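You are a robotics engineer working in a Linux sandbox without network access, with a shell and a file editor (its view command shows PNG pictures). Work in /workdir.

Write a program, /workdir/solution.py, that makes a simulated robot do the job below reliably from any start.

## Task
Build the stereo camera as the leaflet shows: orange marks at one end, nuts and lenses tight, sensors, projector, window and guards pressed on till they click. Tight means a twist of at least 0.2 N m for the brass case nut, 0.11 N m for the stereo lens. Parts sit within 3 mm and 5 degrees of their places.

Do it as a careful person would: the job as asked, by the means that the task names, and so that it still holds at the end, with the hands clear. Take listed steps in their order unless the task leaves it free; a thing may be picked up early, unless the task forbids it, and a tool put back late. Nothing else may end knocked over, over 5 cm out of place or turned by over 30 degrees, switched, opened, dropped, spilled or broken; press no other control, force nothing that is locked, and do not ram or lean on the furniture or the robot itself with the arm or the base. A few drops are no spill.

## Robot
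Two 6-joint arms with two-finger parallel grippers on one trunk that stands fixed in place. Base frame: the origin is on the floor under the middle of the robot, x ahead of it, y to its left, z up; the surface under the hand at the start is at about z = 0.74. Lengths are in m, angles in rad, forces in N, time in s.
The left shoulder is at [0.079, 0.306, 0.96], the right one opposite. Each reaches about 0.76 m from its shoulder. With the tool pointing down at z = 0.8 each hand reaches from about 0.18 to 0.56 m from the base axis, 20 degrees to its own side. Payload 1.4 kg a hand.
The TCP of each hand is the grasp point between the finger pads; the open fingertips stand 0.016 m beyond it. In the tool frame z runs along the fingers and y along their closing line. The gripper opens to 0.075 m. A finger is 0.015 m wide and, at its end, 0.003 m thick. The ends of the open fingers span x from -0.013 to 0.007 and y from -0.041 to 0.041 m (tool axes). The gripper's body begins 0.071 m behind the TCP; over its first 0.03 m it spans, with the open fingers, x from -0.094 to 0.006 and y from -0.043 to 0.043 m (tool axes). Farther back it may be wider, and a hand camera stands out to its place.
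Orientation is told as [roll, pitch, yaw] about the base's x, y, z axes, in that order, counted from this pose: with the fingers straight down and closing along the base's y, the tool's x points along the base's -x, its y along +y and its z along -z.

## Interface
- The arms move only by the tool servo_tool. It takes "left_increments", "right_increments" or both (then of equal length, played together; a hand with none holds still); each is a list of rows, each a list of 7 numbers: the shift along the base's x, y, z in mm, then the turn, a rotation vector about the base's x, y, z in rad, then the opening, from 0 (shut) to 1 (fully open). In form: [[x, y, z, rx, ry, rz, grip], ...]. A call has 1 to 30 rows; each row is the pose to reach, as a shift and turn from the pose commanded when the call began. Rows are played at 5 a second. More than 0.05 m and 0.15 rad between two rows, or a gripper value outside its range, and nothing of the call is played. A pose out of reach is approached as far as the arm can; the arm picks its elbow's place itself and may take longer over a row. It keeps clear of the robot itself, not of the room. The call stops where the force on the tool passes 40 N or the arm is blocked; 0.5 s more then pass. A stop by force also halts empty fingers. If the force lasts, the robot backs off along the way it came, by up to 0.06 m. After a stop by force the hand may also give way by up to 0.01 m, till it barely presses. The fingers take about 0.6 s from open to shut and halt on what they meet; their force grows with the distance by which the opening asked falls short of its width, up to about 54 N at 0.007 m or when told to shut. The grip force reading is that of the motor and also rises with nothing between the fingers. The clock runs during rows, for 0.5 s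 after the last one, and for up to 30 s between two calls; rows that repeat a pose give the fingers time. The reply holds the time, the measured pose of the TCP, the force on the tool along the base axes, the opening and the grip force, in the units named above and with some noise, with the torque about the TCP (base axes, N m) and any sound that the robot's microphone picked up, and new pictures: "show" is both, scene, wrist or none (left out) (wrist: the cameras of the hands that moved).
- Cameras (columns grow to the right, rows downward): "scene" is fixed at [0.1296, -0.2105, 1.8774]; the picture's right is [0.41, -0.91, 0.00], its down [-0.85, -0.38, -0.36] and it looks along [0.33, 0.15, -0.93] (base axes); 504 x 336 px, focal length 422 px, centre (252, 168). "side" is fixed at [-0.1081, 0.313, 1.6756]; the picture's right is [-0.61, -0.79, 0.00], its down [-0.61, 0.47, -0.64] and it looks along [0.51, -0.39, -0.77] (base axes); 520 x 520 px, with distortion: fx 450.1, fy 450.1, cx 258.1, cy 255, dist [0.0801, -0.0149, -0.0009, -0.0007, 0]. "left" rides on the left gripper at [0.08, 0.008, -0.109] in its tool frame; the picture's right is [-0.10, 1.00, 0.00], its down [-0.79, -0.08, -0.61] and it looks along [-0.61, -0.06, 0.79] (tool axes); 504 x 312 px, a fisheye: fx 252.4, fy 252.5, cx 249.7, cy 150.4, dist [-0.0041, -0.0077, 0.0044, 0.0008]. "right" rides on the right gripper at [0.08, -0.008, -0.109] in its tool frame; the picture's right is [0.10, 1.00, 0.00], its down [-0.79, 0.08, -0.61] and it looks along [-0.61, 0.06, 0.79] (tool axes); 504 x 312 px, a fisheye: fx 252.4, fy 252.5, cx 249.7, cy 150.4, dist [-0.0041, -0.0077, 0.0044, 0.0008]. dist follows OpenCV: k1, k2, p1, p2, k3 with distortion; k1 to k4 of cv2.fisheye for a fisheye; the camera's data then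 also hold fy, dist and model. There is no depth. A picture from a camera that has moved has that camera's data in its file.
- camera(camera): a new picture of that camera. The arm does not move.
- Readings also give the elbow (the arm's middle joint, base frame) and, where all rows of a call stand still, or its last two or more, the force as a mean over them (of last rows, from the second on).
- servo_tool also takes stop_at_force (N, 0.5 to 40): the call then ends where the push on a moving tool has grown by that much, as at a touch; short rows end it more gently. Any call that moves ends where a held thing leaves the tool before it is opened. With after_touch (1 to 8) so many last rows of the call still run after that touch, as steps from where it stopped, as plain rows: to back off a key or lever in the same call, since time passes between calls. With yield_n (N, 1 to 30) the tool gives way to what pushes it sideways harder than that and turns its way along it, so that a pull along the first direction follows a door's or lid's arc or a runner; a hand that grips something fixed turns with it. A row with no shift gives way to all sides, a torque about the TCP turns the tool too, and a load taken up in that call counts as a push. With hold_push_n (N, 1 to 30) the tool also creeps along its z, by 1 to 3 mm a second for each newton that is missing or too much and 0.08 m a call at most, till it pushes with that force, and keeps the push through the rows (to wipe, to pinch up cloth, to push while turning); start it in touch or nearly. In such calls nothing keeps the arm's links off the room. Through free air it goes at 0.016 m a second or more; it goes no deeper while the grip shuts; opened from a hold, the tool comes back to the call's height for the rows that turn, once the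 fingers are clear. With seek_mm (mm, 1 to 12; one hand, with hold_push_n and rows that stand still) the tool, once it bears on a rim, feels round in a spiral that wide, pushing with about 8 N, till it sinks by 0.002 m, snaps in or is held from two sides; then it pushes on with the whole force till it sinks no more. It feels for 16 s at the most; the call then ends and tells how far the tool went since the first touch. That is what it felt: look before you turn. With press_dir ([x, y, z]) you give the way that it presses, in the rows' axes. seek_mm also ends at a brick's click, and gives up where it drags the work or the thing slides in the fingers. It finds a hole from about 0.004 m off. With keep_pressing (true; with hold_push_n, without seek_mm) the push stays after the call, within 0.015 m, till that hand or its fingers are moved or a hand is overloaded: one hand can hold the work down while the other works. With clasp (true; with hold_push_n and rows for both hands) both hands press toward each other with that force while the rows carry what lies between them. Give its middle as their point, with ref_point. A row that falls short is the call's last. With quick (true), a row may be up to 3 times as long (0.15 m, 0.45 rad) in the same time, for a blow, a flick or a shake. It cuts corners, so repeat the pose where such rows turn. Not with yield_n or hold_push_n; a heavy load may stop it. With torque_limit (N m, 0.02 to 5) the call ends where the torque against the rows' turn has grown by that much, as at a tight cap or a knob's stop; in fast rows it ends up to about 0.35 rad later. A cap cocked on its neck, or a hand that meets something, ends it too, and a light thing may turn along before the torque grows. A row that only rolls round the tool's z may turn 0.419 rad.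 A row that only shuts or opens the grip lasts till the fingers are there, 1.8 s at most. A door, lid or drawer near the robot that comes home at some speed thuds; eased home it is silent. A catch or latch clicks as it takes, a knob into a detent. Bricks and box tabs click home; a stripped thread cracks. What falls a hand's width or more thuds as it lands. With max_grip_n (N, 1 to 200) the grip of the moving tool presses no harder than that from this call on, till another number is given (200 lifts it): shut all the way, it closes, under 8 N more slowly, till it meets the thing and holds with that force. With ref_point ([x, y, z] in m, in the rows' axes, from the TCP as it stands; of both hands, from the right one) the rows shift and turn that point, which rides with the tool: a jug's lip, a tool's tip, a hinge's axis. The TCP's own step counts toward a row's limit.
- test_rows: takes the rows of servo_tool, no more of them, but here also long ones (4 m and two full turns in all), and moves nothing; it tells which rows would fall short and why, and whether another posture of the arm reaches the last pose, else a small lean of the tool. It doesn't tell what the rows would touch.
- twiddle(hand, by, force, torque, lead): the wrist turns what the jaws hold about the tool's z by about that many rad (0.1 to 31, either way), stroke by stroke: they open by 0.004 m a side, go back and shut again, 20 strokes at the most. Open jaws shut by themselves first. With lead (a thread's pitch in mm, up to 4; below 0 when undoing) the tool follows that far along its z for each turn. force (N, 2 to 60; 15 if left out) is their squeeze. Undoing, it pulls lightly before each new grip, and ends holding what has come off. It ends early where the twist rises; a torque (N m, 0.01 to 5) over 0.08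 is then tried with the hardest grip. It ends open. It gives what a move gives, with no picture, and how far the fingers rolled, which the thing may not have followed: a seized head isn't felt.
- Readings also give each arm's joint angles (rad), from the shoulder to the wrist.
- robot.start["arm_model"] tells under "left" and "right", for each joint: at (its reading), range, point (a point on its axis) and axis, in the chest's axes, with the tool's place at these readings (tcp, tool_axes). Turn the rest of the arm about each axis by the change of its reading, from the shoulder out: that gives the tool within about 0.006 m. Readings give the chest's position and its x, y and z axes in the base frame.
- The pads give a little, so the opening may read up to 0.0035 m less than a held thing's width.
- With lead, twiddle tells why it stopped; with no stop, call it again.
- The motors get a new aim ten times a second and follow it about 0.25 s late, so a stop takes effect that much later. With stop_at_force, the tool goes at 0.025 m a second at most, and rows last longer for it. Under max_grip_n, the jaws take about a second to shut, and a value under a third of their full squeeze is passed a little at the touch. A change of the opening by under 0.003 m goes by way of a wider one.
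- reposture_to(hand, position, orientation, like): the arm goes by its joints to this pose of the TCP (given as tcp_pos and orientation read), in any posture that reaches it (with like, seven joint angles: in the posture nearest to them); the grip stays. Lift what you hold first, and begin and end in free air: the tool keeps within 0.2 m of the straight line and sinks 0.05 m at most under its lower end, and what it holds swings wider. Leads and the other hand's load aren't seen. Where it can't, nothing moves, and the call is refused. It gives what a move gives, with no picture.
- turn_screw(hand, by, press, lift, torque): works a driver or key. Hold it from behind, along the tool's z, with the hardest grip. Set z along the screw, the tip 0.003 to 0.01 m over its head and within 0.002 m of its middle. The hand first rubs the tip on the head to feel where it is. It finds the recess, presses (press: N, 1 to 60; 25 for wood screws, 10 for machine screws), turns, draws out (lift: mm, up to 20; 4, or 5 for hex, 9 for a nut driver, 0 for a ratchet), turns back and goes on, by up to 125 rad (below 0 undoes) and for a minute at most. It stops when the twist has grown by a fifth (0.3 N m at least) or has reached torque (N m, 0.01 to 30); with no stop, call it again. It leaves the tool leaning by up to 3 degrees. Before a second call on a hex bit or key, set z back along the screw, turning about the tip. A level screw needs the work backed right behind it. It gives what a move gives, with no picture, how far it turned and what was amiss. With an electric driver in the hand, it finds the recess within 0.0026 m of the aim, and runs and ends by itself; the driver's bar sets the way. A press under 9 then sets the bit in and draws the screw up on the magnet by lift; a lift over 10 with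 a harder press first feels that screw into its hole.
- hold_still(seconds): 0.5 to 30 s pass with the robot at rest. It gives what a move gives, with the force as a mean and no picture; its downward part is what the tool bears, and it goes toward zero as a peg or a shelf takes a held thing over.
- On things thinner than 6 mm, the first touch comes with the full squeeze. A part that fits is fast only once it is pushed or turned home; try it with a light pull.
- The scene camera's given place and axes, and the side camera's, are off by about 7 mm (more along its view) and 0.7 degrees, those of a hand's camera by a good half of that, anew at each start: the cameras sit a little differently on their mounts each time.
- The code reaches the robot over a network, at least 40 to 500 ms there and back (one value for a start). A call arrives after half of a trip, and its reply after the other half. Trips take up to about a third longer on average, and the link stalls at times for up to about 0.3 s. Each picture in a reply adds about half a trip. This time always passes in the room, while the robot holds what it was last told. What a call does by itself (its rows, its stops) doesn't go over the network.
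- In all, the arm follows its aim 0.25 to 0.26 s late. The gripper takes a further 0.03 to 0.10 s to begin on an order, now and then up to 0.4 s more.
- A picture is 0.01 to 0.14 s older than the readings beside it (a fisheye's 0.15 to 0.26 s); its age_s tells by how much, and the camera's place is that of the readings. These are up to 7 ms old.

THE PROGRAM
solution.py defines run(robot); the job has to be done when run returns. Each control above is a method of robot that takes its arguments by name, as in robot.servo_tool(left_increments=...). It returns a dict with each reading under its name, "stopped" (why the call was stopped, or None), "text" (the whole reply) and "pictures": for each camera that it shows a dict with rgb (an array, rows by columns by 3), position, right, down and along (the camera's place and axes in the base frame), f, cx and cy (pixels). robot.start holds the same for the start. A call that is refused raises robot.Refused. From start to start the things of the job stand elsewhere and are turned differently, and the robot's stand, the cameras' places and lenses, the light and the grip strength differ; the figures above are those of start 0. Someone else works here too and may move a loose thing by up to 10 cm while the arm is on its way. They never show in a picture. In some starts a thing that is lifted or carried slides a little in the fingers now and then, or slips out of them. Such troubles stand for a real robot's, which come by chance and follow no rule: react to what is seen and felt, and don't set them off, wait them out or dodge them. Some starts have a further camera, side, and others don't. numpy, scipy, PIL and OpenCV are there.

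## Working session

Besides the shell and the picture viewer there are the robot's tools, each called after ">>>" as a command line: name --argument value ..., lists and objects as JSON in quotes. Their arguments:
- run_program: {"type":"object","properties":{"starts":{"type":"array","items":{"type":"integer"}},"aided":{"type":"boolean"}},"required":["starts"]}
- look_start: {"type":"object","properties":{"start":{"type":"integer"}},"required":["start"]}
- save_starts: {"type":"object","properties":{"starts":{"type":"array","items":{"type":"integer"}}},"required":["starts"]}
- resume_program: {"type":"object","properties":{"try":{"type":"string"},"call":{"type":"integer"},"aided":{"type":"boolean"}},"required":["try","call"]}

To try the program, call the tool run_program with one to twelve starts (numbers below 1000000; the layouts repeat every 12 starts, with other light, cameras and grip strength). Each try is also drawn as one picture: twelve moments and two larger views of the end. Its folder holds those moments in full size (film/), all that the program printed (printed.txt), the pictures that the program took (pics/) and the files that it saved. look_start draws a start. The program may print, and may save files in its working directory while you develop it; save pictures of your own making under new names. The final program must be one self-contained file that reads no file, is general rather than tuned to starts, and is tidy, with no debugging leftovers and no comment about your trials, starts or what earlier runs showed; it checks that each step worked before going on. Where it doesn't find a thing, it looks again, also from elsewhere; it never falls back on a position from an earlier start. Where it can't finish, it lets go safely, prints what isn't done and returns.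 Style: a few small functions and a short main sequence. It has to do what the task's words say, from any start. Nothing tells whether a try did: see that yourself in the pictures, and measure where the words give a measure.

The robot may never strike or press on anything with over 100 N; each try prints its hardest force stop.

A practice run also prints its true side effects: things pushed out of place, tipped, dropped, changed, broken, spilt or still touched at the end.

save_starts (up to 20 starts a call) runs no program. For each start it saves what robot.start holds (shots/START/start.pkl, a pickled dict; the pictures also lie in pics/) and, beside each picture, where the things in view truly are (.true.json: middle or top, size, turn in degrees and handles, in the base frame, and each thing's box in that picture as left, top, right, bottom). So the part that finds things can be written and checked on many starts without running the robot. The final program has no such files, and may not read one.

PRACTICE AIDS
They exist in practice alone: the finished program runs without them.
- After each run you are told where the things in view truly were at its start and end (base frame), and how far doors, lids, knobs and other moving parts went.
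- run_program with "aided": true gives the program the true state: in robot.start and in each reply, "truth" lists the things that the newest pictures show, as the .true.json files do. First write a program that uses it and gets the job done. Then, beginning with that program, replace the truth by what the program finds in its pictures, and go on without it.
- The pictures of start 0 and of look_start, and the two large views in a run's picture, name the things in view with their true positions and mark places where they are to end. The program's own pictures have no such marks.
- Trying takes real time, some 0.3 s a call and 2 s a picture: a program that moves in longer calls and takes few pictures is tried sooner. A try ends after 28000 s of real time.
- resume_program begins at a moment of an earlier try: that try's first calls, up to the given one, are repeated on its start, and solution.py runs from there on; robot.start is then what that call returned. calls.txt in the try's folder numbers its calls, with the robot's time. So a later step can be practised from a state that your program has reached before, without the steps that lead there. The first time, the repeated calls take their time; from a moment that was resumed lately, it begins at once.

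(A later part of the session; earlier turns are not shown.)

```bash
cd /workdir; cat dev/src/a_*.py dev/src/b_*.py
```

```text
"""Builds the stereo camera of the leaflet with two soft arms, guided by their hand cameras."""
import collections
import itertools
import math

import cv2
import numpy as np
from scipy.spatial.transform import Rotation

MM = 0.001
TABLE_Z = 0.74
SIDE = {"left": 1, "right": -1}
UP = np.array([0.0, 0.0, 1.0])
FULL_OPENING = 0.075


# ---------------------------------------------------------------- poses

def rotation(vector):
    return cv2.Rodrigues(np.asarray(vector, float))[0]


def rotation_vector(R):
    return Rotation.from_matrix(R).as_rotvec()


def pose(R, position):
    T = np.eye(4)
    T[:3, :3], T[:3, 3] = R, position
    return T


def upright(position, yaw=0.0):
    return pose(rotation(UP * yaw), position)


def shifted(T, shift):
    T = T.copy()
    T[..., :3, 3] += shift
    return T


def inverse(T):
    return pose(T[:3, :3].T, -T[:3, :3].T @ T[:3, 3])


def apply(T, points):
    return np.asarray(points) @ T[:3, :3].T + T[:3, 3]


def twist(step):
    return pose(rotation(step[3:]), step[:3])


def untwist(T):
    return np.r_[T[:3, 3], rotation_vector(T[:3, :3])]


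def adjoint(T):
    """Carries a small motion (shift, turn) from T's own frame to the outer one."""
    R = T[:3, :3]
    return np.block([[R, np.cross(T[:3, 3], R.T).T], [np.zeros((3, 3)), R]])


def yaw_of(T):
    return math.atan2(T[1, 0], T[0, 0])


def lean_of(T):
    return math.acos(np.clip(T[2, 2], -1, 1))


def wrapped(angle, period=2 * math.pi):
    return (angle + period / 2) % period - period / 2


def tool_pose(position, yaw, tilt):
    """Fingers down, then tilted away from the hand camera about their level closing line."""
    yaw, tilt = np.broadcast_arrays(yaw, tilt)
    c, s, ct, st = np.cos(yaw), np.sin(yaw), np.cos(tilt), np.sin(tilt)
    T = np.zeros(yaw.shape + (4, 4))
    T[..., :3, 0] = np.stack([-c * ct, -s * ct, -st], -1)
    T[..., :3, 1] = np.stack([-s, c, 0 * c], -1)
    T[..., :3, 2] = np.stack([c * st, s * st, -ct], -1)
    T[..., 3, 3] = 1
    return shifted(T, position)


# ---------------------------------------------------------------- the arms' kinematics

JOINT_LOW = np.array([-2.56, -1.51, 0.33, -1.51, 0.06, -2.03])
JOINT_HIGH = np.array([3.0, 2.04, 3.03, 1.51, 3.08, 2.03])
JOINT_HOME = np.array([0, 0, 1, 1, 1, 0]) * math.pi / 2
JOINT_POINTS = np.array([[0, 0, 0], [20, 0, 0], [20, 0, 264], [265, 0, 324], [265, 0, 250], [265, 0, 250]]) * MM
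UPPER_ARM, FOREARM, STRAIGHT_ELBOW = 0.264, math.hypot(0.245, 0.06), math.atan2(0.06, 0.245)
TOOL_DOWN = np.diag([-1.0, 1.0, -1.0])


def shoulder(hand):
    return np.array([0.06, 0.3 * SIDE[hand], 0.96])


def bearing(hand, position):
    """The direction in which the arm reaches out to a position."""
    offset = position - shoulder(hand)
    return math.atan2(offset[1], offset[0])


def forward(hand, joints):
    """The tool's pose, and the small motion that each joint gives it."""
    side = SIDE[hand]
    axes = np.array([[0, 0, -side], [0, 1, 0], [0, 1, 0], [0, 1, 0], [side, 0, 0], [0, 0, side]], float)
    T, points, turned_axes = upright(shoulder(hand)), [], []
    for point, axis, angle in zip(JOINT_POINTS, axes, joints - JOINT_HOME):
        points.append(apply(T, point))
        turned_axes.append(T[:3, :3] @ axis)
        R = rotation(axis * angle)
        T = T @ pose(R, point - R @ point)
    return T @ pose(TOOL_DOWN, [0.221, 0, 0.0837]), np.hstack([np.cross(points, turned_axes), turned_axes]).T


def backward(hand, T):
    """Joint angles for one or many tool poses; the elbow is straight where they lie too far."""
    side, x, z = SIDE[hand], T[..., :3, 0], T[..., :3, 2]
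    wrist = T[..., :3, 3] - 0.1663 * z - 0.044 * x - shoulder(hand)
    swing = np.arctan2(wrist[..., 1], wrist[..., 0])
    c, s = np.cos(swing), np.sin(swing)
    tilt = np.arctan2(z[..., 0] * c + z[..., 1] * s, -z[..., 2])
    out = wrist[..., 0] * c + wrist[..., 1] * s - 0.02 - 0.074 * np.sin(tilt)
    up = wrist[..., 2] + 0.074 * np.cos(tilt)
    cosine = (out ** 2 + up ** 2 - UPPER_ARM ** 2 - FOREARM ** 2) / (2 * UPPER_ARM * FOREARM)
    bend = np.arccos(np.clip(cosine, -1, 1))
    lift = np.arctan2(out, up) - np.arctan2(FOREARM * np.sin(bend), UPPER_ARM + FOREARM * np.cos(bend))
    elbow = bend + STRAIGHT_ELBOW
    sway = math.pi / 2 + side * np.arcsin(np.clip(z[..., 1] * c - z[..., 0] * s, -1, 1))
    sway_axis = np.stack([c * np.cos(tilt), s * np.cos(tilt), np.sin(tilt)], -1)
    roll = side * np.arctan2((np.cross(sway_axis, x) * z).sum(-1), -(sway_axis * x).sum(-1))
    return np.stack([-side * swing, lift, elbow, math.pi - tilt - lift - elbow, sway, roll], -1)


# ---------------------------------------------------------------- what the things look like

TABLE_GREY, BEIGE, BLACK, LILAC = (165, 165, 165), (215, 212, 200), (45, 45, 48), (135, 135, 165)
ORANGE, GREEN, BLUE, RED = (225, 110, 50), (45, 110, 60), (20, 70, 140), (205, 40, 35)
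GOLD, CREAM, STEEL, WHITE = (200, 160, 55), (205, 198, 175), (180, 180, 180), (200, 200, 195)
STUD_X, LENS_X, SINK_X = 116, 62, 30


def box(x, y, half_x, half_y, bottom, top, colour, edges="tbs"):
    """Sizes in mm; edges names those worth looking for: top, bottom, sides."""
    return False, (x, y, half_x, half_y, bottom, top), colour, edges


def cylinder(x, radius, bottom, top, colour, edges="tbs"):
    return True, (x, 0, radius, radius, bottom, top), colour, edges


def disc(x, radius, height, colour):
    return cylinder(x, radius, height, height + 0.05, colour, "t")


class Model:
    """A thing as upright boxes and cylinders, with the origin in the middle of its foot."""

    def __init__(self, *shapes):
        rounds, sizes, colours, self.edge_kinds = zip(*shapes)
        self.round, self.colour = np.array(rounds), np.array(colours, float)
        self.middle, self.half, self.heights = np.split(np.array(sizes) * MM, 3, axis=1)
        self.extent = (np.abs(self.middle) + self.half).max(0)
        self.height = self.heights.max()
        self.radius = math.hypot(*self.extent, self.height / 2)
        self.rims = [self._rim(i) for i in range(len(shapes))]

    def _rim(self, i):
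        half = self.half[i]
        if self.round[i]:
            angles = np.linspace(0, 2 * math.pi, max(16, int(half[0] * 4700)), endpoint=False)
            c, s = np.cos(angles), np.sin(angles)
            return self.middle[i] + half * np.c_[c, s], np.c_[-s, c]
        points, directions = [], []
        for along, sign in itertools.product(np.eye(2), (-1, 1)):
            length = half @ along
            steps = np.linspace(-1, 1, int(np.clip(length / MM, 3, 60))) * max(length - 1.5 * MM, length / 2)
            points.append(self.middle[i] + np.outer(steps, along) + sign * half * (1 - along))
            directions.append(np.tile(along, (len(steps), 1)))
        return np.vstack(points), np.vstack(directions)

    def _posts(self, i, eye):
        if not self.round[i]:
            return self.middle[i] + self.half[i] * np.array([[1, 1], [1, -1], [-1, 1], [-1, -1]])
        x, y = eye[:2] - self.middle[i]
        angles = math.atan2(y, x) + np.array([1, -1]) * math.acos(min(1, self.half[i, 0] / math.hypot(x, y, 1e-9)))
        return self.middle[i] + self.half[i] * np.c_[np.cos(angles), np.sin(angles)]

    def edges(self, eye):
        """Points on the edges, the edges' directions and the shapes that they belong to."""
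        rows = []
        for i, (kinds, (bottom, top), (rim, along)) in enumerate(zip(self.edge_kinds, self.heights, self.rims)):
            ones = np.ones(len(rim))
            rows += [np.c_[rim, z * ones, along, 0 * ones, i * ones] for k, z in (("t", top), ("b", bottom)) if k in kinds]
            if "s" in kinds:
                levels = np.linspace(bottom, top, max(2, int((top - bottom) * 750)) + 2)[1:-1]
                rows.append([[*post, z, *UP, i] for post in self._posts(i, eye) for z in levels])
        rows = np.vstack(rows)
        return rows[:, :3], rows[:, 3:6], rows[:, 6].astype(int)

    def cast(self, eye, rays):
        """For each ray the depth (9 for a miss), the shape, whether on its side, and the colour hit."""
        rays = np.where(np.abs(rays) < 1e-9, 1e-9, rays)
        low, high = ((z - eye[2]) / rays[:, 2:] for z in self.heights.T)
        offset = self.middle - eye[:2]
        (mid_x, span_x), (mid_y, span_y) = (
            (offset[:, k] / rays[:, k, None], self.half[:, k] / np.abs(rays[:, k, None])) for k in (0, 1))
        flat, toward = (rays[:, :2] ** 2).sum(1, keepdims=True), rays[:, :2] @ offset.T
        square = toward ** 2 - flat * ((offset ** 2).sum(1) - self.half[:, 0] ** 2)
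        root = np.sqrt(np.maximum(square, 0))
        enter = np.where(self.round, np.where(square > 0, (toward - root) / flat, 9), np.maximum(mid_x - span_x, mid_y - span_y))
        leave = np.where(self.round, (toward + root) / flat, np.minimum(mid_x + span_x, mid_y + span_y))
        depth = np.maximum(enter, np.minimum(low, high))
        depth = np.where((depth > 0) & (depth <= np.minimum(leave, np.maximum(low, high))), depth, 9)
        first = np.arange(len(rays)), depth.argmin(1)
        hit = depth[first] < 9
        on_side = hit & (enter[first] == depth[first])
        colour = np.where(hit[:, None], self.colour[first[1]] * np.where(on_side, 0.7, 1)[:, None], TABLE_GREY)
        return depth[first], np.where(hit, first[1], -1), on_side, colour

    def distance(self, points):
        """How far points lie from the thing; below zero inside it."""
        offset = np.abs(points[..., None, :2] - self.middle)
        beside = np.where(self.round, np.hypot(offset[..., 0], offset[..., 1]) - self.half[:, 0], (offset - self.half).max(-1))
        z = points[..., None, 2]
        return np.maximum(beside, np.maximum(z - self.heights[:, 1], self.heights[:, 0] - z)).min(-1)


ENDS = (-1, 1)
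CORNERS = list(itertools.product(ENDS, ENDS))
MODELS = {
    "plate": Model(
        box(0, 0, 153.6, 39.5, 0, 6, BEIGE, "t"), box(0, 0, 132, 28, 6, 14.3, BLACK),
        box(0, 0, 94.8, 13.75, 14.3, 17.3, LILAC, "t"), box(-105.1, 0, 6.75, 23.8, 14.3, 14.5, ORANGE, "t"),
        *[cylinder(e * STUD_X, 6.6, 14.3, 17.1, STEEL, "t") for e in ENDS],
        *[cylinder(e * STUD_X, 3, 17.1, 60, (130, 130, 130), "s") for e in ENDS],
        *[box(e * 123.5, f * 32.3, 9, 3.3, 6, 12.2, BEIGE, "t") for e, f in CORNERS],
        *[box(e * 136.4, f * 26, 3.3, 9.6, 6, 12.2, BEIGE, "t") for e, f in CORNERS]),
    "board": Model(
        box(0, 0, 125, 22, 0, 2, GREEN), box(-102.8, 0, 6.4, 22, 2, 2.1, ORANGE, "t"), box(0, 0, 7.6, 7.6, 2, 7.3, CREAM),
        *[disc(e * STUD_X, 3.5, 2, TABLE_GREY) for e in ENDS],
        *[box(e * LENS_X, 0, 5.6, 5.6, 2, 7.3, CREAM) for e in ENDS],
        *[box(e * SINK_X, 0, 7.8, 14, 2, 18, (125, 125, 128), "bs") for e in ENDS]),
    "shell": Model(
        box(0, 0, 132, 28, 0, 30.5, BLUE), box(-96.5, 0, 6.4, 24.7, 30.5, 30.7, ORANGE, "t"), disc(0, 9.7, 30.5, (20, 30, 45)),
        *[disc(e * STUD_X, 3.9, 30.5, (10, 25, 50)) for e in ENDS],
        *[cylinder(e * LENS_X, 17.4, 30.5, 38, STEEL, "t") for e in ENDS],
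        *[disc(e * LENS_X, 12.9, 38, (50, 60, 80)) for e in ENDS]),
    "sensor": Model(
        box(0, 0, 13.8, 13.8, 0, 14.5, BLACK), box(0, 0, 8.9, 8.9, 14.5, 16.1, GOLD, "t"),
        box(0, 0, 6.5, 6.5, 16.1, 16.2, (70, 135, 140), "t")),
    "projector": Model(cylinder(0, 14.3, 0, 16.1, RED), cylinder(0, 8.2, 16.1, 18.7, RED, "t"), disc(0, 5.9, 19.1, (60, 60, 60))),
    "spacer": Model(cylinder(0, 6.9, 0, 20.9, WHITE), disc(0, 3.6, 20.9, (70, 68, 60))),
    "nut": Model(cylinder(0, 11.8, 5.3, 14.7, GOLD), cylinder(0, 8.3, 0, 5.3, GOLD, "bs"), disc(0, 3.2, 14.7, (90, 65, 15))),
    "window": Model(cylinder(0, 14, 4.8, 16, BLACK), cylinder(0, 8.8, 0, 4.8, BLACK, "bs"), disc(0, 12.1, 16, (120, 55, 55))),
    "lens": Model(cylinder(0, 14.8, 5.7, 39, BLACK), cylinder(0, 11.5, 0, 5.7, (110, 110, 110), "bs"), disc(0, 11.3, 39.3, (60, 65, 100))),
    "guard": Model(
        cylinder(0, 21, 0, 46, (200, 200, 200), "bs"), cylinder(0, 21, 46, 48.2, (55, 55, 55), "tb"),
        disc(0, 14.5, 48.3, (100, 100, 100))),
}

# One finger's outline in the tool frame, y counted from its pad: down the outer side, round the tip, up the inner side.
FINGER = np.array([
    [6.6, 16.5, -32.8], [6.7, 10.2, -17.7], [6.6, 7.5, -10.7], [6.6, 4.7, 5.4], [6.8, 2.6, 16], [6, 0, 16],
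    [-4.1, 0, 15.8], [-15.1, 0, 4.4], [-24.9, 0.5, -6.5], [-44.6, 1.8, -28.3]]) * MM
FINGER_ROOT = np.array([[-90, 2, -71], [6.6, 0, -75], [6.6, 30, -75], [6.6, 29, -58]]) * MM


def on_both_fingers(points, opening):
    one = points + [0, opening / 2, 0]
    return np.stack([one, one * [1, -1, 1]])
```

```bash
cd /workdir; cat dev/src/c_*.py dev/src/d_*.py
```

```text
# ---------------------------------------------------------------- pictures

# Edge points of a model, their pixels and normals, the colour step across them, and whether that may be reversed.
Edges = collections.namedtuple("Edges", "points pixels normals contrast either_way")


class Picture:
    """One picture with its lens, and a mask of where the hand's own fingers are in the way."""

    def __init__(self, data, camera):
        self.rgb, self.camera, self.lens = data["rgb"], camera, data.get("dist")
        self.fisheye = data.get("model") == "fisheye"
        self.focal, self.centre = np.array([data["f"], data.get("fy", data["f"])]), np.array([data["cx"], data["cy"]])
        self.light = cv2.GaussianBlur((self.rgb / np.float32(160)) ** 2, (0, 0), 0.6)
        self.hidden = np.zeros(self.rgb.shape[:2], np.uint8)

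    def _spread(self, value):
        """The lens's radial distortion at an angle (fisheye) or a radius."""
        k, square = self.lens, value ** 2
        if k is None:
            return 1.0
        return 1 + square * (k[0] + square * (k[1] + square * (k[2] + square * k[3] if self.fisheye else k[4])))

    def project(self, points):
        """Pixels of points that are given in the camera's frame."""
        radius = np.hypot(points[..., :1], points[..., 1:2]) + 1e-12
        angle = np.arctan2(radius, points[..., 2:])
        value = angle if self.fisheye else np.tan(np.minimum(angle, 1.0))
        return points[..., :2] / radius * value * self._spread(value) * self.focal + self.centre

    def rays(self, pixels):
        flat = (np.asarray(pixels, float) - self.centre) / self.focal
        value = radius = np.linalg.norm(flat, axis=-1, keepdims=True) + 1e-12
        for _ in range(5):
            value = radius / self._spread(value)
        angle = value if self.fisheye else np.arctan(value)
        return np.concatenate([flat / radius * np.sin(angle), np.cos(angle)], -1)

    def hide_fingers(self, opening):
        tool = inverse(self.camera.local)
        for outline in on_both_fingers(np.vstack([FINGER, FINGER_ROOT]), opening):
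            ring = np.linspace(outline, np.roll(outline, 1, 0), 6).reshape(-1, 3)
            cv2.fillConvexPoly(self.hidden, cv2.convexHull(self.project(apply(tool, ring)).round().astype(np.int32)), 1)
        self.hidden[235:, 130:370] = 1
        self.hidden = cv2.dilate(self.hidden, np.ones((5, 5)))

    def shows(self, pixels):
        rows, columns = self.hidden.shape
        x, y = pixels.round().astype(int).T
        inside = (x > 3) & (x < columns - 4) & (y > 3) & (y < rows - 4)
        return inside & (self.hidden[y * inside, x * inside] == 0)

    def normals(self, T, points, directions):
        pixels = self.project(apply(T, points))
        along = self.project(apply(T, points + directions * 1e-4)) - pixels
        return pixels, along[:, ::-1] * [-1, 1] / (np.linalg.norm(along, axis=1, keepdims=True) + 1e-12)

    def sensitivity(self, T, points):
        """The points' pixels, and how these move with a small motion of the thing at T."""
        pixels = self.project(apply(T, points))
        return pixels, np.stack([self.project(apply(T @ twist(e * 1e-5), points)) - pixels for e in np.eye(6)], -1) / 1e-5

    def find_edges(self, edges, reach):
        """Along each normal, the offset and strength of the nearest step of the expected colour."""
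        steps = np.arange(-reach - 1, reach + 1.01, 0.5)
        places = (edges.pixels[:, None] + steps[:, None] * edges.normals[:, None]).astype(np.float32)
        profile = cv2.remap(self.light, places, None, cv2.INTER_CUBIC, borderMode=cv2.BORDER_REPLICATE)
        profile = 80 * (profile * edges.contrast[:, None] / np.sqrt(np.abs(profile.mean((1, 2), keepdims=True)) + 0.02)).sum(2)
        slope, steps = profile[:, 2:] - profile[:, :-2], steps[2:-2]
        slope[edges.either_way] = np.abs(slope[edges.either_way])
        before, here, after = slope[:, :-2], slope[:, 1:-1], slope[:, 2:]
        merit = np.where((here >= before) & (here > after) & (here > 4), np.sqrt(np.abs(here)) * np.exp(-(steps / reach) ** 2), 0)
        best = np.arange(len(merit)), merit.argmax(1)
        fraction = (before - after)[best] / np.minimum((before - 2 * here + after)[best], -1e-6)
        return steps[best[1]] + np.clip(fraction / 4, -0.5, 0.5), here[best] * (merit[best] > 0)

    def search(self, edges, reach, turns):
        """The edges' pixels after the shift and turn that lay them best on the picture."""
        _, pixels, normals, contrast, either_way = edges
        smooth = cv2.GaussianBlur(self.rgb.astype(np.float32), (0, 0), 1.2)
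        gradient = np.stack([cv2.Sobel(smooth, -1, 1, 0, scale=1 / 8), cv2.Sobel(smooth, -1, 0, 1, scale=1 / 8)], 2)
        gradient[self.hidden > 0] = 0
        some = np.linspace(0, len(pixels) - 1, min(len(pixels), 200)).astype(int)
        grid = np.arange(-reach, reach + 0.1, 2)
        shifts, middle = np.stack(np.meshgrid(grid, grid), -1).reshape(-1, 1, 2), pixels.mean(0)
        best_score, best = -1, pixels
        for turn in turns:
            R = rotation(UP * turn)[:2, :2]
            turned, across = (pixels - middle) @ R.T + middle, normals[some] @ R.T
            x, y = np.moveaxis((turned[some] + shifts).round().astype(int).clip(0, np.array(smooth.shape[1::-1]) - 1), -1, 0)
            gx, gy = np.einsum("snkc,nc->ksn", gradient[y, x], contrast[some].astype(np.float32))
            edge = gx * across[:, 0] + gy * across[:, 1]
            edge = np.maximum(np.where(either_way[some], np.abs(edge), edge) - np.abs(gx * across[:, 1] - gy * across[:, 0]), 0)
            scores = (edge / (edge + 6)).mean(1)
            if scores.max() > best_score:
                best_score, best = scores.max(), turned + shifts[scores.argmax()]
        return best


def visible_edges(picture, model, T, others):
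    """The model's edges that show with some contrast when it is at T in the camera's frame."""
    eye = inverse(T)[:3, 3]
    points, directions, owners = model.edges(eye)
    pixels, normals = picture.normals(T, points, directions)
    points, pixels, normals, owners = (a[picture.shows(pixels)] for a in (points, pixels, normals, owners))
    rays = picture.rays(pixels + np.array([-0.15, 0.15, -1.6, 1.6])[:, None, None] * normals).reshape(-1, 3) @ T[:3, :3]
    depth, shape, on_side, colour = model.cast(eye, rays)
    for other, relative in others:
        other_depth, _, _, other_colour = other.cast(apply(relative, eye), rays @ relative[:3, :3].T)
        nearer = other_depth < depth
        depth[nearer], shape[nearer], on_side[nearer], colour[nearer] = other_depth[nearer], -1, False, other_colour[nearer]
    depth, shape, on_side, colour = (a.reshape(4, len(points), *a.shape[1:]) for a in (depth, shape, on_side, colour))
    step = colour[1] - colour[0]
    size = np.linalg.norm(step, axis=1)
    keep = ((size > 30) & (shape[:2] == owners).any(0)
            & (depth[:2].min(0) > np.linalg.norm(points - eye, axis=1) - 2 * MM)
            & (np.linalg.norm(colour[2:] - colour[:2], axis=2).max(0) < 0.35 * size))
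    hue = step[keep] - 0.5 * step[keep].mean(1, keepdims=True)
    return Edges(points[keep], pixels[keep], normals[keep], hue / np.linalg.norm(hue, axis=1, keepdims=True), size[keep] < 100)


def finger_edges(picture, opening, T):
    """The same for the two dark fingers of the hand that carries the camera."""
    counts = [10, 10, 8, 8, 3, 4, 6, 8, 10]
    outline = np.vstack([np.linspace(a, b, n + 2)[1:-1] for a, b, n in zip(FINGER, FINGER[1:], counts)])
    directions = on_both_fingers(np.repeat(np.diff(FINGER, axis=0), counts, 0), 0) * [[[1]], [[-1]]]
    points = on_both_fingers(outline, opening).reshape(-1, 3)
    pixels, normals = picture.normals(T, points, directions.reshape(-1, 3))
    return Edges(points, pixels, normals, np.full(points.shape, 3 ** -0.5), np.zeros(len(points), bool))


class Match:
    """Lays a thing's edges on a picture, starting from an expected pose in the camera with this covariance."""

    def __init__(self, picture, edges_at, expected, covariance):
        self.picture, self.edges_at, self.expected, self.prior = picture, edges_at, expected, np.linalg.inv(covariance)
        self.T, self.count, self.score = expected, 0, 0.0
        edges = edges_at(expected)
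        points, pixels = edges[:2]
        self.in_view = len(points)
        if self.in_view < 12:
            return
        motion = picture.sensitivity(expected, points)[1]
        doubt, twisting = (np.sqrt(np.einsum("nki,ij,nkj->n", m, covariance, m).mean()) for m in (motion, motion - motion.mean(0)))
        if doubt > 2.5:
            turn = min(0.1, 1.5 * twisting / np.linalg.norm(pixels.std(0)))
            turns = np.linspace(-turn, turn, 1 + 2 * min(3, int(turn * pixels.std(0).max() / 1.5))) * (turn * pixels.std(0).max() > 1.5)
            self._shift_onto(points, picture.search(edges, min(2 * round(doubt + 1), 40), turns))
        for reach in (4, 3, 2, 1.5, 1.5)[0 if doubt > 2.5 else 1:]:
            self._snap(reach)

    def _solve(self, motion, misses, weights):
        self.information, pull = (motion.T * weights) @ motion, (motion.T * weights) @ misses
        moved = untwist(inverse(self.expected) @ self.T)
        self.evidence = pull + self.information @ moved
        self.T = self.T @ twist(np.linalg.solve(self.information + self.prior, pull - self.prior @ moved))

    def _shift_onto(self, points, targets):
        for _ in range(2):
            pixels, motion = self.picture.sensitivity(self.T, points)
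            self._solve(motion.reshape(-1, 6), (targets - pixels).ravel(), 2 / len(points))

    def _snap(self, reach):
        edges = self.edges_at(self.T)
        points, pixels, normals = edges[:3]
        if len(points) < 12:
            self.count, self.score = 0, 0.0
            return
        offsets, strength = self.picture.find_edges(edges, reach)
        targets = pixels + offsets[:, None] * normals
        for _ in range(3):
            pixels, motion = self.picture.sensitivity(self.T, points)
            misses = ((targets - pixels) * normals).sum(1)
            weights = 4 * strength / (strength + 10) / (1 + (misses / (0.3 * reach)) ** 2) ** (1 if reach > 2 else 2)
            self._solve((motion * normals[:, :, None]).sum(1), misses, weights)
        self.pixels, self.agrees = pixels, (strength > 0) & (np.abs(misses) < 0.8)
        self.count, self.score = self.agrees.sum(), self.agrees.mean()


# ---------------------------------------------------------------- what is believed, and how surely

ON_TABLE = np.array([1, 1, 0, 0, 0, 1.0])


def spread(shift, turn):
    """Standard deviations of a pose, from mm and mrad."""
    return np.r_[np.broadcast_to(shift, 3), np.broadcast_to(turn, 3)] * MM


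class Belief:
    """One Kalman filter over the arms' errors and the poses of the cameras and things."""

    def __init__(self):
        self.members, self.covariance = [], np.zeros((0, 0))

    def add(self, member, deviations):
        size = len(self.covariance)
        self.members.append(member)
        self.covariance = np.pad(self.covariance, (0, len(deviations)))
        span = np.arange(size, len(self.covariance))
        self.loosen(span, deviations)
        return span

    def loosen(self, span, deviations):
        self.covariance[span, span] += np.square(deviations)

    def rewrite(self, span, rows):
        """Makes these errors the given linear function of all errors."""
        self.covariance[span] = rows @ self.covariance
        self.covariance[:, span] = self.covariance @ rows.T

    def learn(self, rows, information, evidence):
        """Takes in a measurement of rows @ errors, given in information form."""
        linked = self.covariance @ rows.T
        gain = linked @ np.linalg.inv(np.eye(len(rows)) + information @ rows @ linked)
        self.covariance -= gain @ information @ linked.T
        self.covariance = (self.covariance + self.covariance.T) / 2
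        for member in self.members:
            member.correct(gain[member.span] @ evidence)

    def rows(self, frame):
        """How the errors move a frame, as a small motion in the base frame."""
        rows = np.zeros((6, len(self.covariance)))
        while frame is not None:
            rows[:, frame.span] = frame.sensitivity()
            frame = frame.parent
        return rows

    def relative_rows(self, frame, seen_from):
        return adjoint(inverse(frame.pose)) @ (self.rows(frame) - self.rows(seen_from))


class Thing:
    """A frame that stands on the table (no parent) or rides on a hand or on another thing."""

    def __init__(self, belief, kind, parent, local, deviations):
        self.belief, self.kind, self.model, self.parent, self.local = belief, kind, MODELS.get(kind), parent, local
        self.span = belief.add(self, deviations)

    @property
    def pose(self):
        return self.local if self.parent is None else self.parent.pose @ self.local

    @property
    def position(self):
        return self.pose[:3, 3]

    def sensitivity(self):
        return adjoint(self.pose)

    def correct(self, error):
        self.local = self.local @ twist(error)

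    def loosen(self, deviations):
        self.belief.loosen(self.span, deviations)

    def put(self, parent, local, deviations):
        """Forgets where the thing was."""
        self.belief.rewrite(self.span, np.zeros((6, len(self.belief.covariance))))
        self.parent, self.local = parent, local
        self.loosen(deviations)

    def hand_to(self, parent):
        """From now on the thing rides on this parent, from where it is."""
        self.belief.rewrite(self.span, self.belief.relative_rows(self, parent))
        self.parent, self.local = parent, self.pose if parent is None else inverse(parent.pose) @ self.pose


class Linkage:
    """Where an arm's tool truly is. Each joint has an offset, sag, backlash, give under load and a drifting rest,
    and the whole arm sits a little twisted on its shoulder."""

    parent = None
    USUAL_POSTURE = np.array([0, 1.2, 1.0, 0.7, 1.57, 0])
    DRIFT = np.array([0.7, 0.7, 0.7, 2.5, 2.5, 2.5]) * MM

    def __init__(self, belief, hand, joints):
        self.belief, self.hand, self.joints = belief, hand, joints
        self.errors, self.last_way, self.strain = np.zeros((6, 6)), np.zeros(6), np.zeros(6)
        self.errors[3] = -0.06
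        self.span = belief.add(self, np.r_[spread([20, 30, 30], 45), spread([2, 5, 5], 6), spread([2, 1, 1], 2),
                                           spread(40, 40), self.DRIFT, spread(10, 20)])
        self.correct(np.zeros(36))

    def _factors(self, joints, strain):
        return 1, joints - self.USUAL_POSTURE, self.last_way, strain, 1

    def _joint_error(self, joints, strain=0):
        return sum(error * factor for error, factor in zip(self.errors, self._factors(joints, strain)))

    def correct(self, error):
        self.errors = self.errors + error.reshape(6, 6)
        mount = upright(shoulder(self.hand))
        self.base = mount @ twist(self.errors[5]) @ inverse(mount)
        tool, self.motions = forward(self.hand, self.joints + self._joint_error(self.joints, self.strain))
        self.pose = self.base @ tool

    def sensitivity(self):
        motions = adjoint(self.base) @ self.motions
        return np.hstack([motions * factor for factor in self._factors(self.joints, self.strain)]
                         + [adjoint(self.base @ upright(shoulder(self.hand)))])

    def read(self, joints, strain):
        change, self.joints, self.strain = joints - self.joints, joints, strain
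        self.last_way = np.clip(self.last_way + change / 0.004, -1, 1)
        kept, span = math.exp(-np.linalg.norm(change) / 0.6), self.span[24:30]
        self.belief.rewrite(span, kept * np.eye(len(self.belief.covariance))[span])
        self.belief.loosen(span, self.DRIFT * math.sqrt(1 - kept ** 2))
        self.errors[4] *= kept
        self.correct(np.zeros(36))

    def joints_for(self, T):
        """The readings at which the tool truly has one or many poses."""
        joints = backward(self.hand, inverse(self.base) @ T)
        return joints - self._joint_error(joints)


def picture_bias(picture, T, size):
    """Covariance of the error that blur and an imperfect model leave in a pose that was fitted at T."""
    eye = inverse(T)[:3, 3]
    pixel = np.linalg.norm(eye) / picture.focal[0]
    covariance = np.diag(np.repeat([0.2 * pixel, 0.3 * pixel / size], 3) ** 2)
    covariance[:3, :3] += np.outer(eye, eye) * (0.3 * pixel / size) ** 2
    return covariance


def match_thing(picture, thing, things, slack=0.0):
    """Looks for a thing where it is believed to be, give or take the slack."""
    belief, world = thing.belief, thing.pose
    T, rows = inverse(picture.camera.pose) @ world, belief.relative_rows(thing, picture.camera)
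    others = [(other.model, inverse(other.pose) @ world) for other in things
              if other is not thing and overlap(picture.camera, thing, other)]
    covariance = 3 * rows @ belief.covariance @ rows.T + np.diag((spread(0.3, 2) + slack) ** 2)
    return Match(picture, lambda at: visible_edges(picture, thing.model, at, others), T, covariance)


def overlap(camera, a, b):
    """Whether two things may cover each other in the camera's view."""
    views = [apply(t.pose, UP * t.model.height / 2) - camera.position for t in (a, b)]
    distances = np.linalg.norm(views, axis=1)
    widths = np.arcsin(np.minimum(1, np.array([a.model.radius, b.model.radius]) / distances))
    return math.acos(np.clip(views[0] @ views[1] / distances.prod(), -1, 1)) < widths.sum()


def believe(match, thing, bias, slack=None):
    """Takes a match in. Where it is too far off for the belief, the thing is taken to have moved within the slack."""
    belief, rows = thing.belief, thing.belief.relative_rows(thing, match.picture.camera)
    damping = np.linalg.inv(np.eye(6) + match.information @ bias)
    information, evidence = damping @ match.information, damping @ match.evidence
    if slack is not None:
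        expected = rows @ belief.covariance @ rows.T
        loose = expected + np.diag(slack ** 2)
        match.surprise = evidence @ np.linalg.solve(np.linalg.inv(loose + 1e-12 * np.eye(6)) + information, evidence) \
            - evidence @ np.linalg.solve(np.linalg.inv(expected + 1e-12 * np.eye(6)) + information, evidence)
        if match.surprise > 20:
            thing.loosen(slack)
    belief.learn(rows, information, evidence)
```

```bash
cd /workdir; cat dev/src/e_*.py dev/src/f_*.py dev/src/g_*.py
```

```text
# ---------------------------------------------------------------- moving an arm

STIFFNESS = np.array([80, 80, 80, 10, 10, 10])  # of the joints, N m per rad
FRICTION = np.array([3, 8, 8, 8, 5, 5]) * MM  # how far each joint may rest off its command, rad
WEIGHTS = {"shell": 2.5, "board": 0.5}
PAD = np.array([-2.5, 0, 10]) * MM  # where the pads bear, in the tool frame


def read_pose(reply, hand):
    R = Rotation.from_euler("xyz", reply[hand + "_orientation"]).as_matrix()
    return pose(R @ TOOL_DOWN, reply[hand + "_tcp_pos"])


def read_joints(reply, hand):
    fine = backward(hand, read_pose(reply, hand))
    coarse = np.delete(reply[hand + "_joint angles"], 2)
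    return fine if np.abs(fine - coarse).max() < 0.01 else coarse


def camera_pose(data):
    U, _, V = np.linalg.svd(np.array([data["right"], data["down"], data["along"]], float).T)
    return pose(U @ V, data["position"])


def difference(A, B):
    """The shift and turn, in the base's axes, that lead from pose A to pose B."""
    return np.r_[B[:3, 3] - A[:3, 3], rotation_vector(B[:3, :3] @ A[:3, :3].T)]


def stepped(T, step):
    return pose(rotation(step[3:]) @ T[:3, :3], T[:3, 3] + step[:3])


def straight(A, B, shift=0.03, turn=0.12):
    """Poses from just after A to B, no farther apart than the given shift and turn."""
    step = difference(A, B)
    count = math.ceil(max(np.linalg.norm(step[:3]) / shift, np.linalg.norm(step[3:]) / turn, 1))
    return [stepped(A, step * k / count) for k in range(1, count + 1)]


def downward(point, force):
    """A downward force at a point, as force and moment about the base's origin."""
    return np.r_[-force * UP, np.cross(point, -force * UP)]


def stance_of(hand, T):
    """A tool pose as x, y, z, yaw and tilt."""
    reach = bearing(hand, T[:3, 3])
    yaw = reach + wrapped(math.atan2(-T[0, 1], T[1, 1]) - reach)
    return np.r_[T[:3, 3], yaw, math.atan2(T[0, 2] * math.cos(yaw) + T[1, 2] * math.sin(yaw), -T[2, 2])]


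def pose_of(stance):
    return tool_pose(stance[..., :3], stance[..., 3], stance[..., 4])


class Arm(Linkage):
    """An arm with its hand camera. Poses are true ones unless they are called commands."""

    def __init__(self, robot, belief, hand):
        super().__init__(belief, hand, read_joints(robot.start, hand))
        self.robot, self.opening, self.held, self.adrift = robot, FULL_OPENING, None, False
        self.command = read_pose(robot.start, hand)
        self.take(robot.start)
        mount = inverse(self.reading) @ camera_pose(robot.start["pictures"][hand])
        self.camera = Thing(belief, "camera", self, mount, spread([2.5, 2.5, 5], 5))
        self.fingers = Thing(belief, "fingers", self, np.eye(4), spread(0, 0))

    def take(self, reply):
        hand, self.reply = self.hand, reply
        self.reading, self.width = read_pose(reply, hand), reply[hand + "_gripper_width"]
        joints = read_joints(reply, hand)
        self.lag = backward(hand, self.command) - joints
        self.read(joints, self.lag - np.clip(self.lag, -FRICTION, FRICTION))

    def command_for(self, T, push=0.0, torque=0.0):
        """The command that holds the tool and its load at T, pushing down and twisting about the vertical."""
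        joints, load = self.joints_for(T), downward(apply(T, PAD), push) + np.r_[0, 0, 0, torque * UP]
        if self.held:
            load -= downward((T @ self.held.local)[:3, 3], WEIGHTS.get(self.held.kind, 0.25))
        return forward(self.hand, joints + load @ forward(self.hand, joints)[1] / STIFFNESS)[0]

    def play(self, commands, look=False, **options):
        """Plays commands, kept within the joints' ranges, and goes no further after a stop."""
        rows = [self.command]
        for command in commands:
            command = forward(self.hand, np.clip(backward(self.hand, command), JOINT_LOW, JOINT_HIGH))[0]
            rows += straight(rows[-1], command, 0.045, 0.14)
        for first in range(1, len(rows), 30):
            steps = [difference(self.command, row) * [1000, 1000, 1000, 1, 1, 1] for row in rows[first:first + 30]]
            reply = self.robot.servo_tool(
                **{self.hand + "_increments": [[*step.tolist(), self.opening / FULL_OPENING] for step in steps]},
                show="wrist" if look and first + 30 >= len(rows) else "none", **options)
            self.cut_short = bool(reply["stopped"]) or "out of reach" in reply["text"]
            self.command = read_pose(reply, self.hand) if self.cut_short else rows[first:first + 30][-1]
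            self.take(reply)
            if self.cut_short:
                self.adrift = True
                break

    def find_command(self):
        """After a stop the command is known only roughly. Shaken free of friction, the arm shows where it is."""
        joints = backward(self.hand, self.command)
        self.play([forward(self.hand, joints + size * FRICTION)[0] for size in np.repeat([2, -1.5, 1, -0.5, 0], 2)])
        self.command, self.adrift = self.command_for(self.pose), False

    def follow(self, poses, rest=0, push=0.0, **options):
        commands = [self.command_for(T, push) for T in poses]
        self.play(commands + commands[-1:] * rest, **options)

    def glide(self, T, speed=0.1, rest=0, push=0.0, **options):
        goal = self.command_for(T, push)
        self.play(straight(self.command, goal, speed / 5) + [goal] * rest, **options)

    def nudge(self, step, speed=0.05, rest=1, **options):
        """Changes the command by a step, so that how far the soft joints lag behind it doesn't matter."""
        goal = stepped(self.command, step)
        self.play(straight(self.command, goal, speed / 5) + [goal] * rest, **options)

    def set_opening(self, opening, rest=1, **options):
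        self.opening = float(np.clip(opening, 0, FULL_OPENING))
        self.play([self.command] * rest, **options)

    def picture(self):
        shots = self.reply.get("pictures") or {}
        data = shots[self.hand] if self.hand in shots else self.robot.camera(camera=self.hand)["pictures"][self.hand]
        picture = Picture(data, self.camera)
        picture.hide_fingers(self.width)
        return picture

    def calibrate_camera(self, picture):
        """Finds how the camera sits on its mount from where the open fingers show."""
        rows = self.belief.relative_rows(self.fingers, self.camera)
        match = Match(picture, lambda T: finger_edges(picture, self.width, T), inverse(self.camera.local),
                      2 * rows @ self.belief.covariance @ rows.T)
        if match.score > 0.6:
            believe(match, self.fingers, np.diag(spread(0.1, 1) ** 2))
        return match.score > 0.6


# ---------------------------------------------------------------- choosing grips

TILTS = np.radians([8, 15, 22, 29, 36, 43])
ANY_WAY, FOUR_WAYS = np.radians(np.arange(0, 360, 10)), np.radians([0, 90, 180, 270])
LENGTHWISE, CROSSWISE = np.radians([90, 270]), np.radians([0, 180])


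class Grip:
    """Where a thing is held: at x along it, by this width, with the fingertips so high over its foot (all in mm)."""

    def __init__(self, x, width, tips, yaws, penalty=0.0):
        self.x, self.width, self.tips, self.yaws, self.penalty = x * MM, width * MM, tips * MM, yaws, penalty

    def tool(self, yaw, tilt):
        """Tool poses in the thing's frame."""
        T = tool_pose([self.x, 0, self.tips], yaw, tilt)
        rise = (FINGER[4, 0] - PAD[0]) * np.sin(tilt) + (FINGER[4, 2] - PAD[2]) * np.cos(tilt)
        return shifted(T, np.multiply.outer(rise, UP) - T[..., :3, :3] @ PAD)


GRIPS = {
    "board": [Grip(e * SINK_X, width, 5, yaws) for e in ENDS for width, yaws in ((15.6, LENGTHWISE), (28, CROSSWISE))],
    "shell": [Grip(x, 56, 9, CROSSWISE, abs(x) / 200) for x in (-30, 0, 30)],
    "sensor": [Grip(0, 28, 3.5, FOUR_WAYS)],
    "projector": [Grip(0, 29, 4.5, ANY_WAY)],
    "spacer": [Grip(0, 14, 6, ANY_WAY)],
    "nut": [Grip(0, 24, 3.5, ANY_WAY)],
    "window": [Grip(0, 28, 7, ANY_WAY)],
    "lens": [Grip(0, 29.6, 15, ANY_WAY)],
    "guard": [Grip(0, 42, 22, ANY_WAY)],
}
ONE_WAY_ROUND = ("board", "shell")
TRUNK = Model(box(0, 0, 135, 420, 90, 260, BLACK), box(0, 0, 110, 110, -700, 700, BLACK))


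def hand_points(opening):
    """Points over the surface of the fingers, the gripper's body and the camera, in the tool frame."""
    depths = np.array([16, 10, 4, -4, -14, -28, -45, -60]) * MM
    thickness = np.interp(-depths, np.array([-16, -5.4, 10.7, 32.8, 58]) * MM, np.array([2.6, 4.7, 7.5, 16.5, 29]) * MM)
    finger = [[x, y, z] for z, thick in zip(depths, thickness) for x in np.linspace(z - 20 * MM, 6.7 * MM, 4)
              for y in (0, thick)]
    body = list(itertools.product([-0.094, -0.044, 0.01], [-0.045, 0, 0.045], [-0.071, -0.11, -0.15]))
    camera = list(itertools.product([0.05, 0.08, 0.104], [-0.028, 0, 0.028], [-0.085, -0.11, -0.135]))
    return np.vstack([*on_both_fingers(np.array(finger), opening), body, camera])


def clearance(points, T, things):
    """For one or many poses, how near the points that ride on them come to the things and to the robot's trunk."""
    world = points @ np.swapaxes(T[..., :3, :3], -1, -2) + T[..., None, :3, 3]
    room = np.full(world.shape[:-1], 0.05)
    for model, place in [(TRUNK, upright(UP * TABLE_Z))] + [(thing.model, thing.pose) for thing in things]:
        local = (world - place[:3, 3]) @ place[:3, :3]
        near = (np.abs(local[..., :2]) < model.extent + 0.02).all(-1) & (local[..., 2] < model.height + 0.02)
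        room[near] = np.minimum(room[near], model.distance(local[near]))
    return room.min(-1)


def ease(arm, T, bend=0.5):
    """How well the arm reaches poses: 1 or more at ease, below 0 not at all."""
    joints = arm.joints_for(T)
    spare = np.minimum(joints - JOINT_LOW, JOINT_HIGH - joints).min(-1) - 0.005
    return np.minimum(spare / 0.15, (joints[..., 2] - bend) / 0.5)


def merit(arm, T, opening, lift, things):
    """How good poses are to pick or place at, and to come down to from this far above."""
    value = np.minimum(np.minimum(ease(arm, T), 2 * ease(arm, shifted(T, UP * lift), 0.4)), 1)
    good = value > 0
    if good.any():
        room = clearance(hand_points(opening), T[good], things)
        value[good] = np.minimum(value[good], np.minimum(room / (3 * MM), 0.8 + room / 0.075))
    joints = arm.joints_for(T)
    return value - 0.1 * (joints[..., 4] - math.pi / 2) ** 2 - 0.03 * joints[..., 5] ** 2


class Carry:
    """One way to take a thing somewhere: the arm, the grip, and the tool's pose on the thing at both ends."""

    def __init__(self, merit, arm, grip, taking, leaving, target):
        self.merit, self.arm, self.grip, self.taking, self.leaving, self.target = merit, arm, grip, taking, leaving, target


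def best_carry(arms, kind, source, target, things, lifts=(0.05, 0.05)):
    carries = []
    for arm, grip in itertools.product(arms, GRIPS[kind]):
        tools = grip.tool(*np.meshgrid(grip.yaws, TILTS, indexing="ij"))
        taking = merit(arm, source @ tools, grip.width + 10 * MM, lifts[0], things)
        leaving = merit(arm, target @ tools, grip.width + 3 * MM, lifts[1], things)
        value = np.minimum(taking[:, None], leaving) + 0.2 * (taking[:, None] + leaving) - 0.4 * (TILTS - 0.35) ** 2
        if kind in ONE_WAY_ROUND:
            value[~np.eye(len(grip.yaws), dtype=bool)] = -9
        i, j, k = np.unravel_index(value.argmax(), value.shape)
        carries.append(Carry(value.max() / 1.4 - grip.penalty, arm, grip, tools[i, k], tools[j, k], target))
    return max(carries, key=lambda carry: carry.merit)


# ---------------------------------------------------------------- the two arms at the table

NUDGED, SLID = spread([3, 3, 0], [0, 0, 30]), spread(3, 60)


def outline_points(model):
    """Points round a thing's top and bottom rims, in its own frame."""
    return np.vstack([np.c_[rim[::4], np.full(len(rim[::4]), z)]
                      for (rim, _), heights in zip(model.rims, model.heights) for z in heights])


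def paced(stances, speed):
    """Tool poses along a line of stances, a row apart, gently started and stopped."""
    stances = np.array(stances)
    steps = np.diff(stances, axis=0)
    rows = np.maximum(np.linalg.norm(steps[:, :3], axis=1) * 5 / speed, np.linalg.norm(steps[:, 3:], axis=1) / 0.1)
    marks = np.r_[0, np.cumsum(rows + 1e-6)]
    pace = np.minimum(1, 0.35 * np.minimum(*(np.arange(1, math.ceil(marks[-1]) + 3)[::way] for way in (1, -1))))
    times = np.cumsum(pace) / pace.sum() * marks[-1]
    return pose_of(np.stack([np.interp(times, marks, column) for column in stances.T], -1))


def raised(arm, stance, level):
    """The stance at this height or its own, drawn in toward the shoulder as far as that takes."""
    stance = np.r_[stance[:2], max(stance[2], level), stance[3:]]
    inward = np.r_[shoulder(arm.hand)[:2] - stance[:2], 0, 0, 0]
    tries = stance + np.outer(np.arange(0, 0.3, 0.01), inward)
    tries = np.vstack([tries[:1] + np.outer(np.arange(0, 0.5, 0.05), np.eye(5)[4]), tries])
    return tries[np.argmax(ease(arm, pose_of(tries), 0.4) > 0)]


class Cell:
    """The arms, the things on the table and what is believed about them."""

    def __init__(self, robot):
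        self.robot, self.belief, self.things = robot, Belief(), []
        self.arms = [Arm(robot, self.belief, hand) for hand in SIDE]

    def add(self, kind, place, deviations):
        thing = Thing(self.belief, kind, None, place, deviations)
        self.things = sorted(self.things + [thing], key=lambda t: -t.model.radius)
        return thing

    def others(self, *left_out):
        return [thing for thing in self.things if thing not in left_out]

    def look(self, arm):
        """Updates the belief from the hand camera. Returns for each thing in view whether it was found."""
        picture, found = arm.picture(), {}
        for thing in self.things:
            if np.linalg.norm(thing.position - arm.camera.position) < 0.25 + thing.model.radius:
                slack = SLID if thing.parent in self.arms else NUDGED if thing.parent is None and thing.kind != "plate" else None
                match = match_thing(picture, thing, self.things, 0 if slack is None else slack)
                if match.in_view >= 20:
                    found[thing] = match.score > 0.55 and match.count >= 18
                    if found[thing]:
                        believe(match, thing, picture_bias(picture, match.T, thing.model.extent[0] * (0.7 if thing.parent is arm and thing.kind not in ONE_WAY_ROUND else 2)), slack)
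        return found

    def travel(self, arm, goal, speed=0.18, **options):
        """Takes the hand to a pose by the lowest way that is clear."""
        if arm.adrift:
            arm.find_command()
        start, end = stance_of(arm.hand, arm.pose), stance_of(arm.hand, goal)
        points = hand_points(arm.opening)
        if arm.held:
            points = np.vstack([points, apply(arm.held.local, outline_points(arm.held.model))])
        obstacles, routes = self.others(arm.held), []
        needed = min(0.015, 0.8 * clearance(points, pose_of(np.array([start, end])), obstacles).min())
        for level in np.arange(0.76, 1.0, 0.015):
            stances = [start, raised(arm, start, level), raised(arm, end, level), end]
            poses = paced(stances, 0.04)
            routes.append((min(clearance(points, poses, obstacles).min() - needed, ease(arm, poses, 0.35).min(), 0), stances))
            if routes[-1][0] == 0:
                break
        poses = paced(max(routes, key=lambda route: route[0])[1], speed)
        return arm.follow([*poses[:-1], goal], **options)

    def park(self, arm):
        side = SIDE[arm.hand]
        self.travel(arm, tool_pose([0.26, 0.42 * side, 0.92], 0.5 * side, 0.1))
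```

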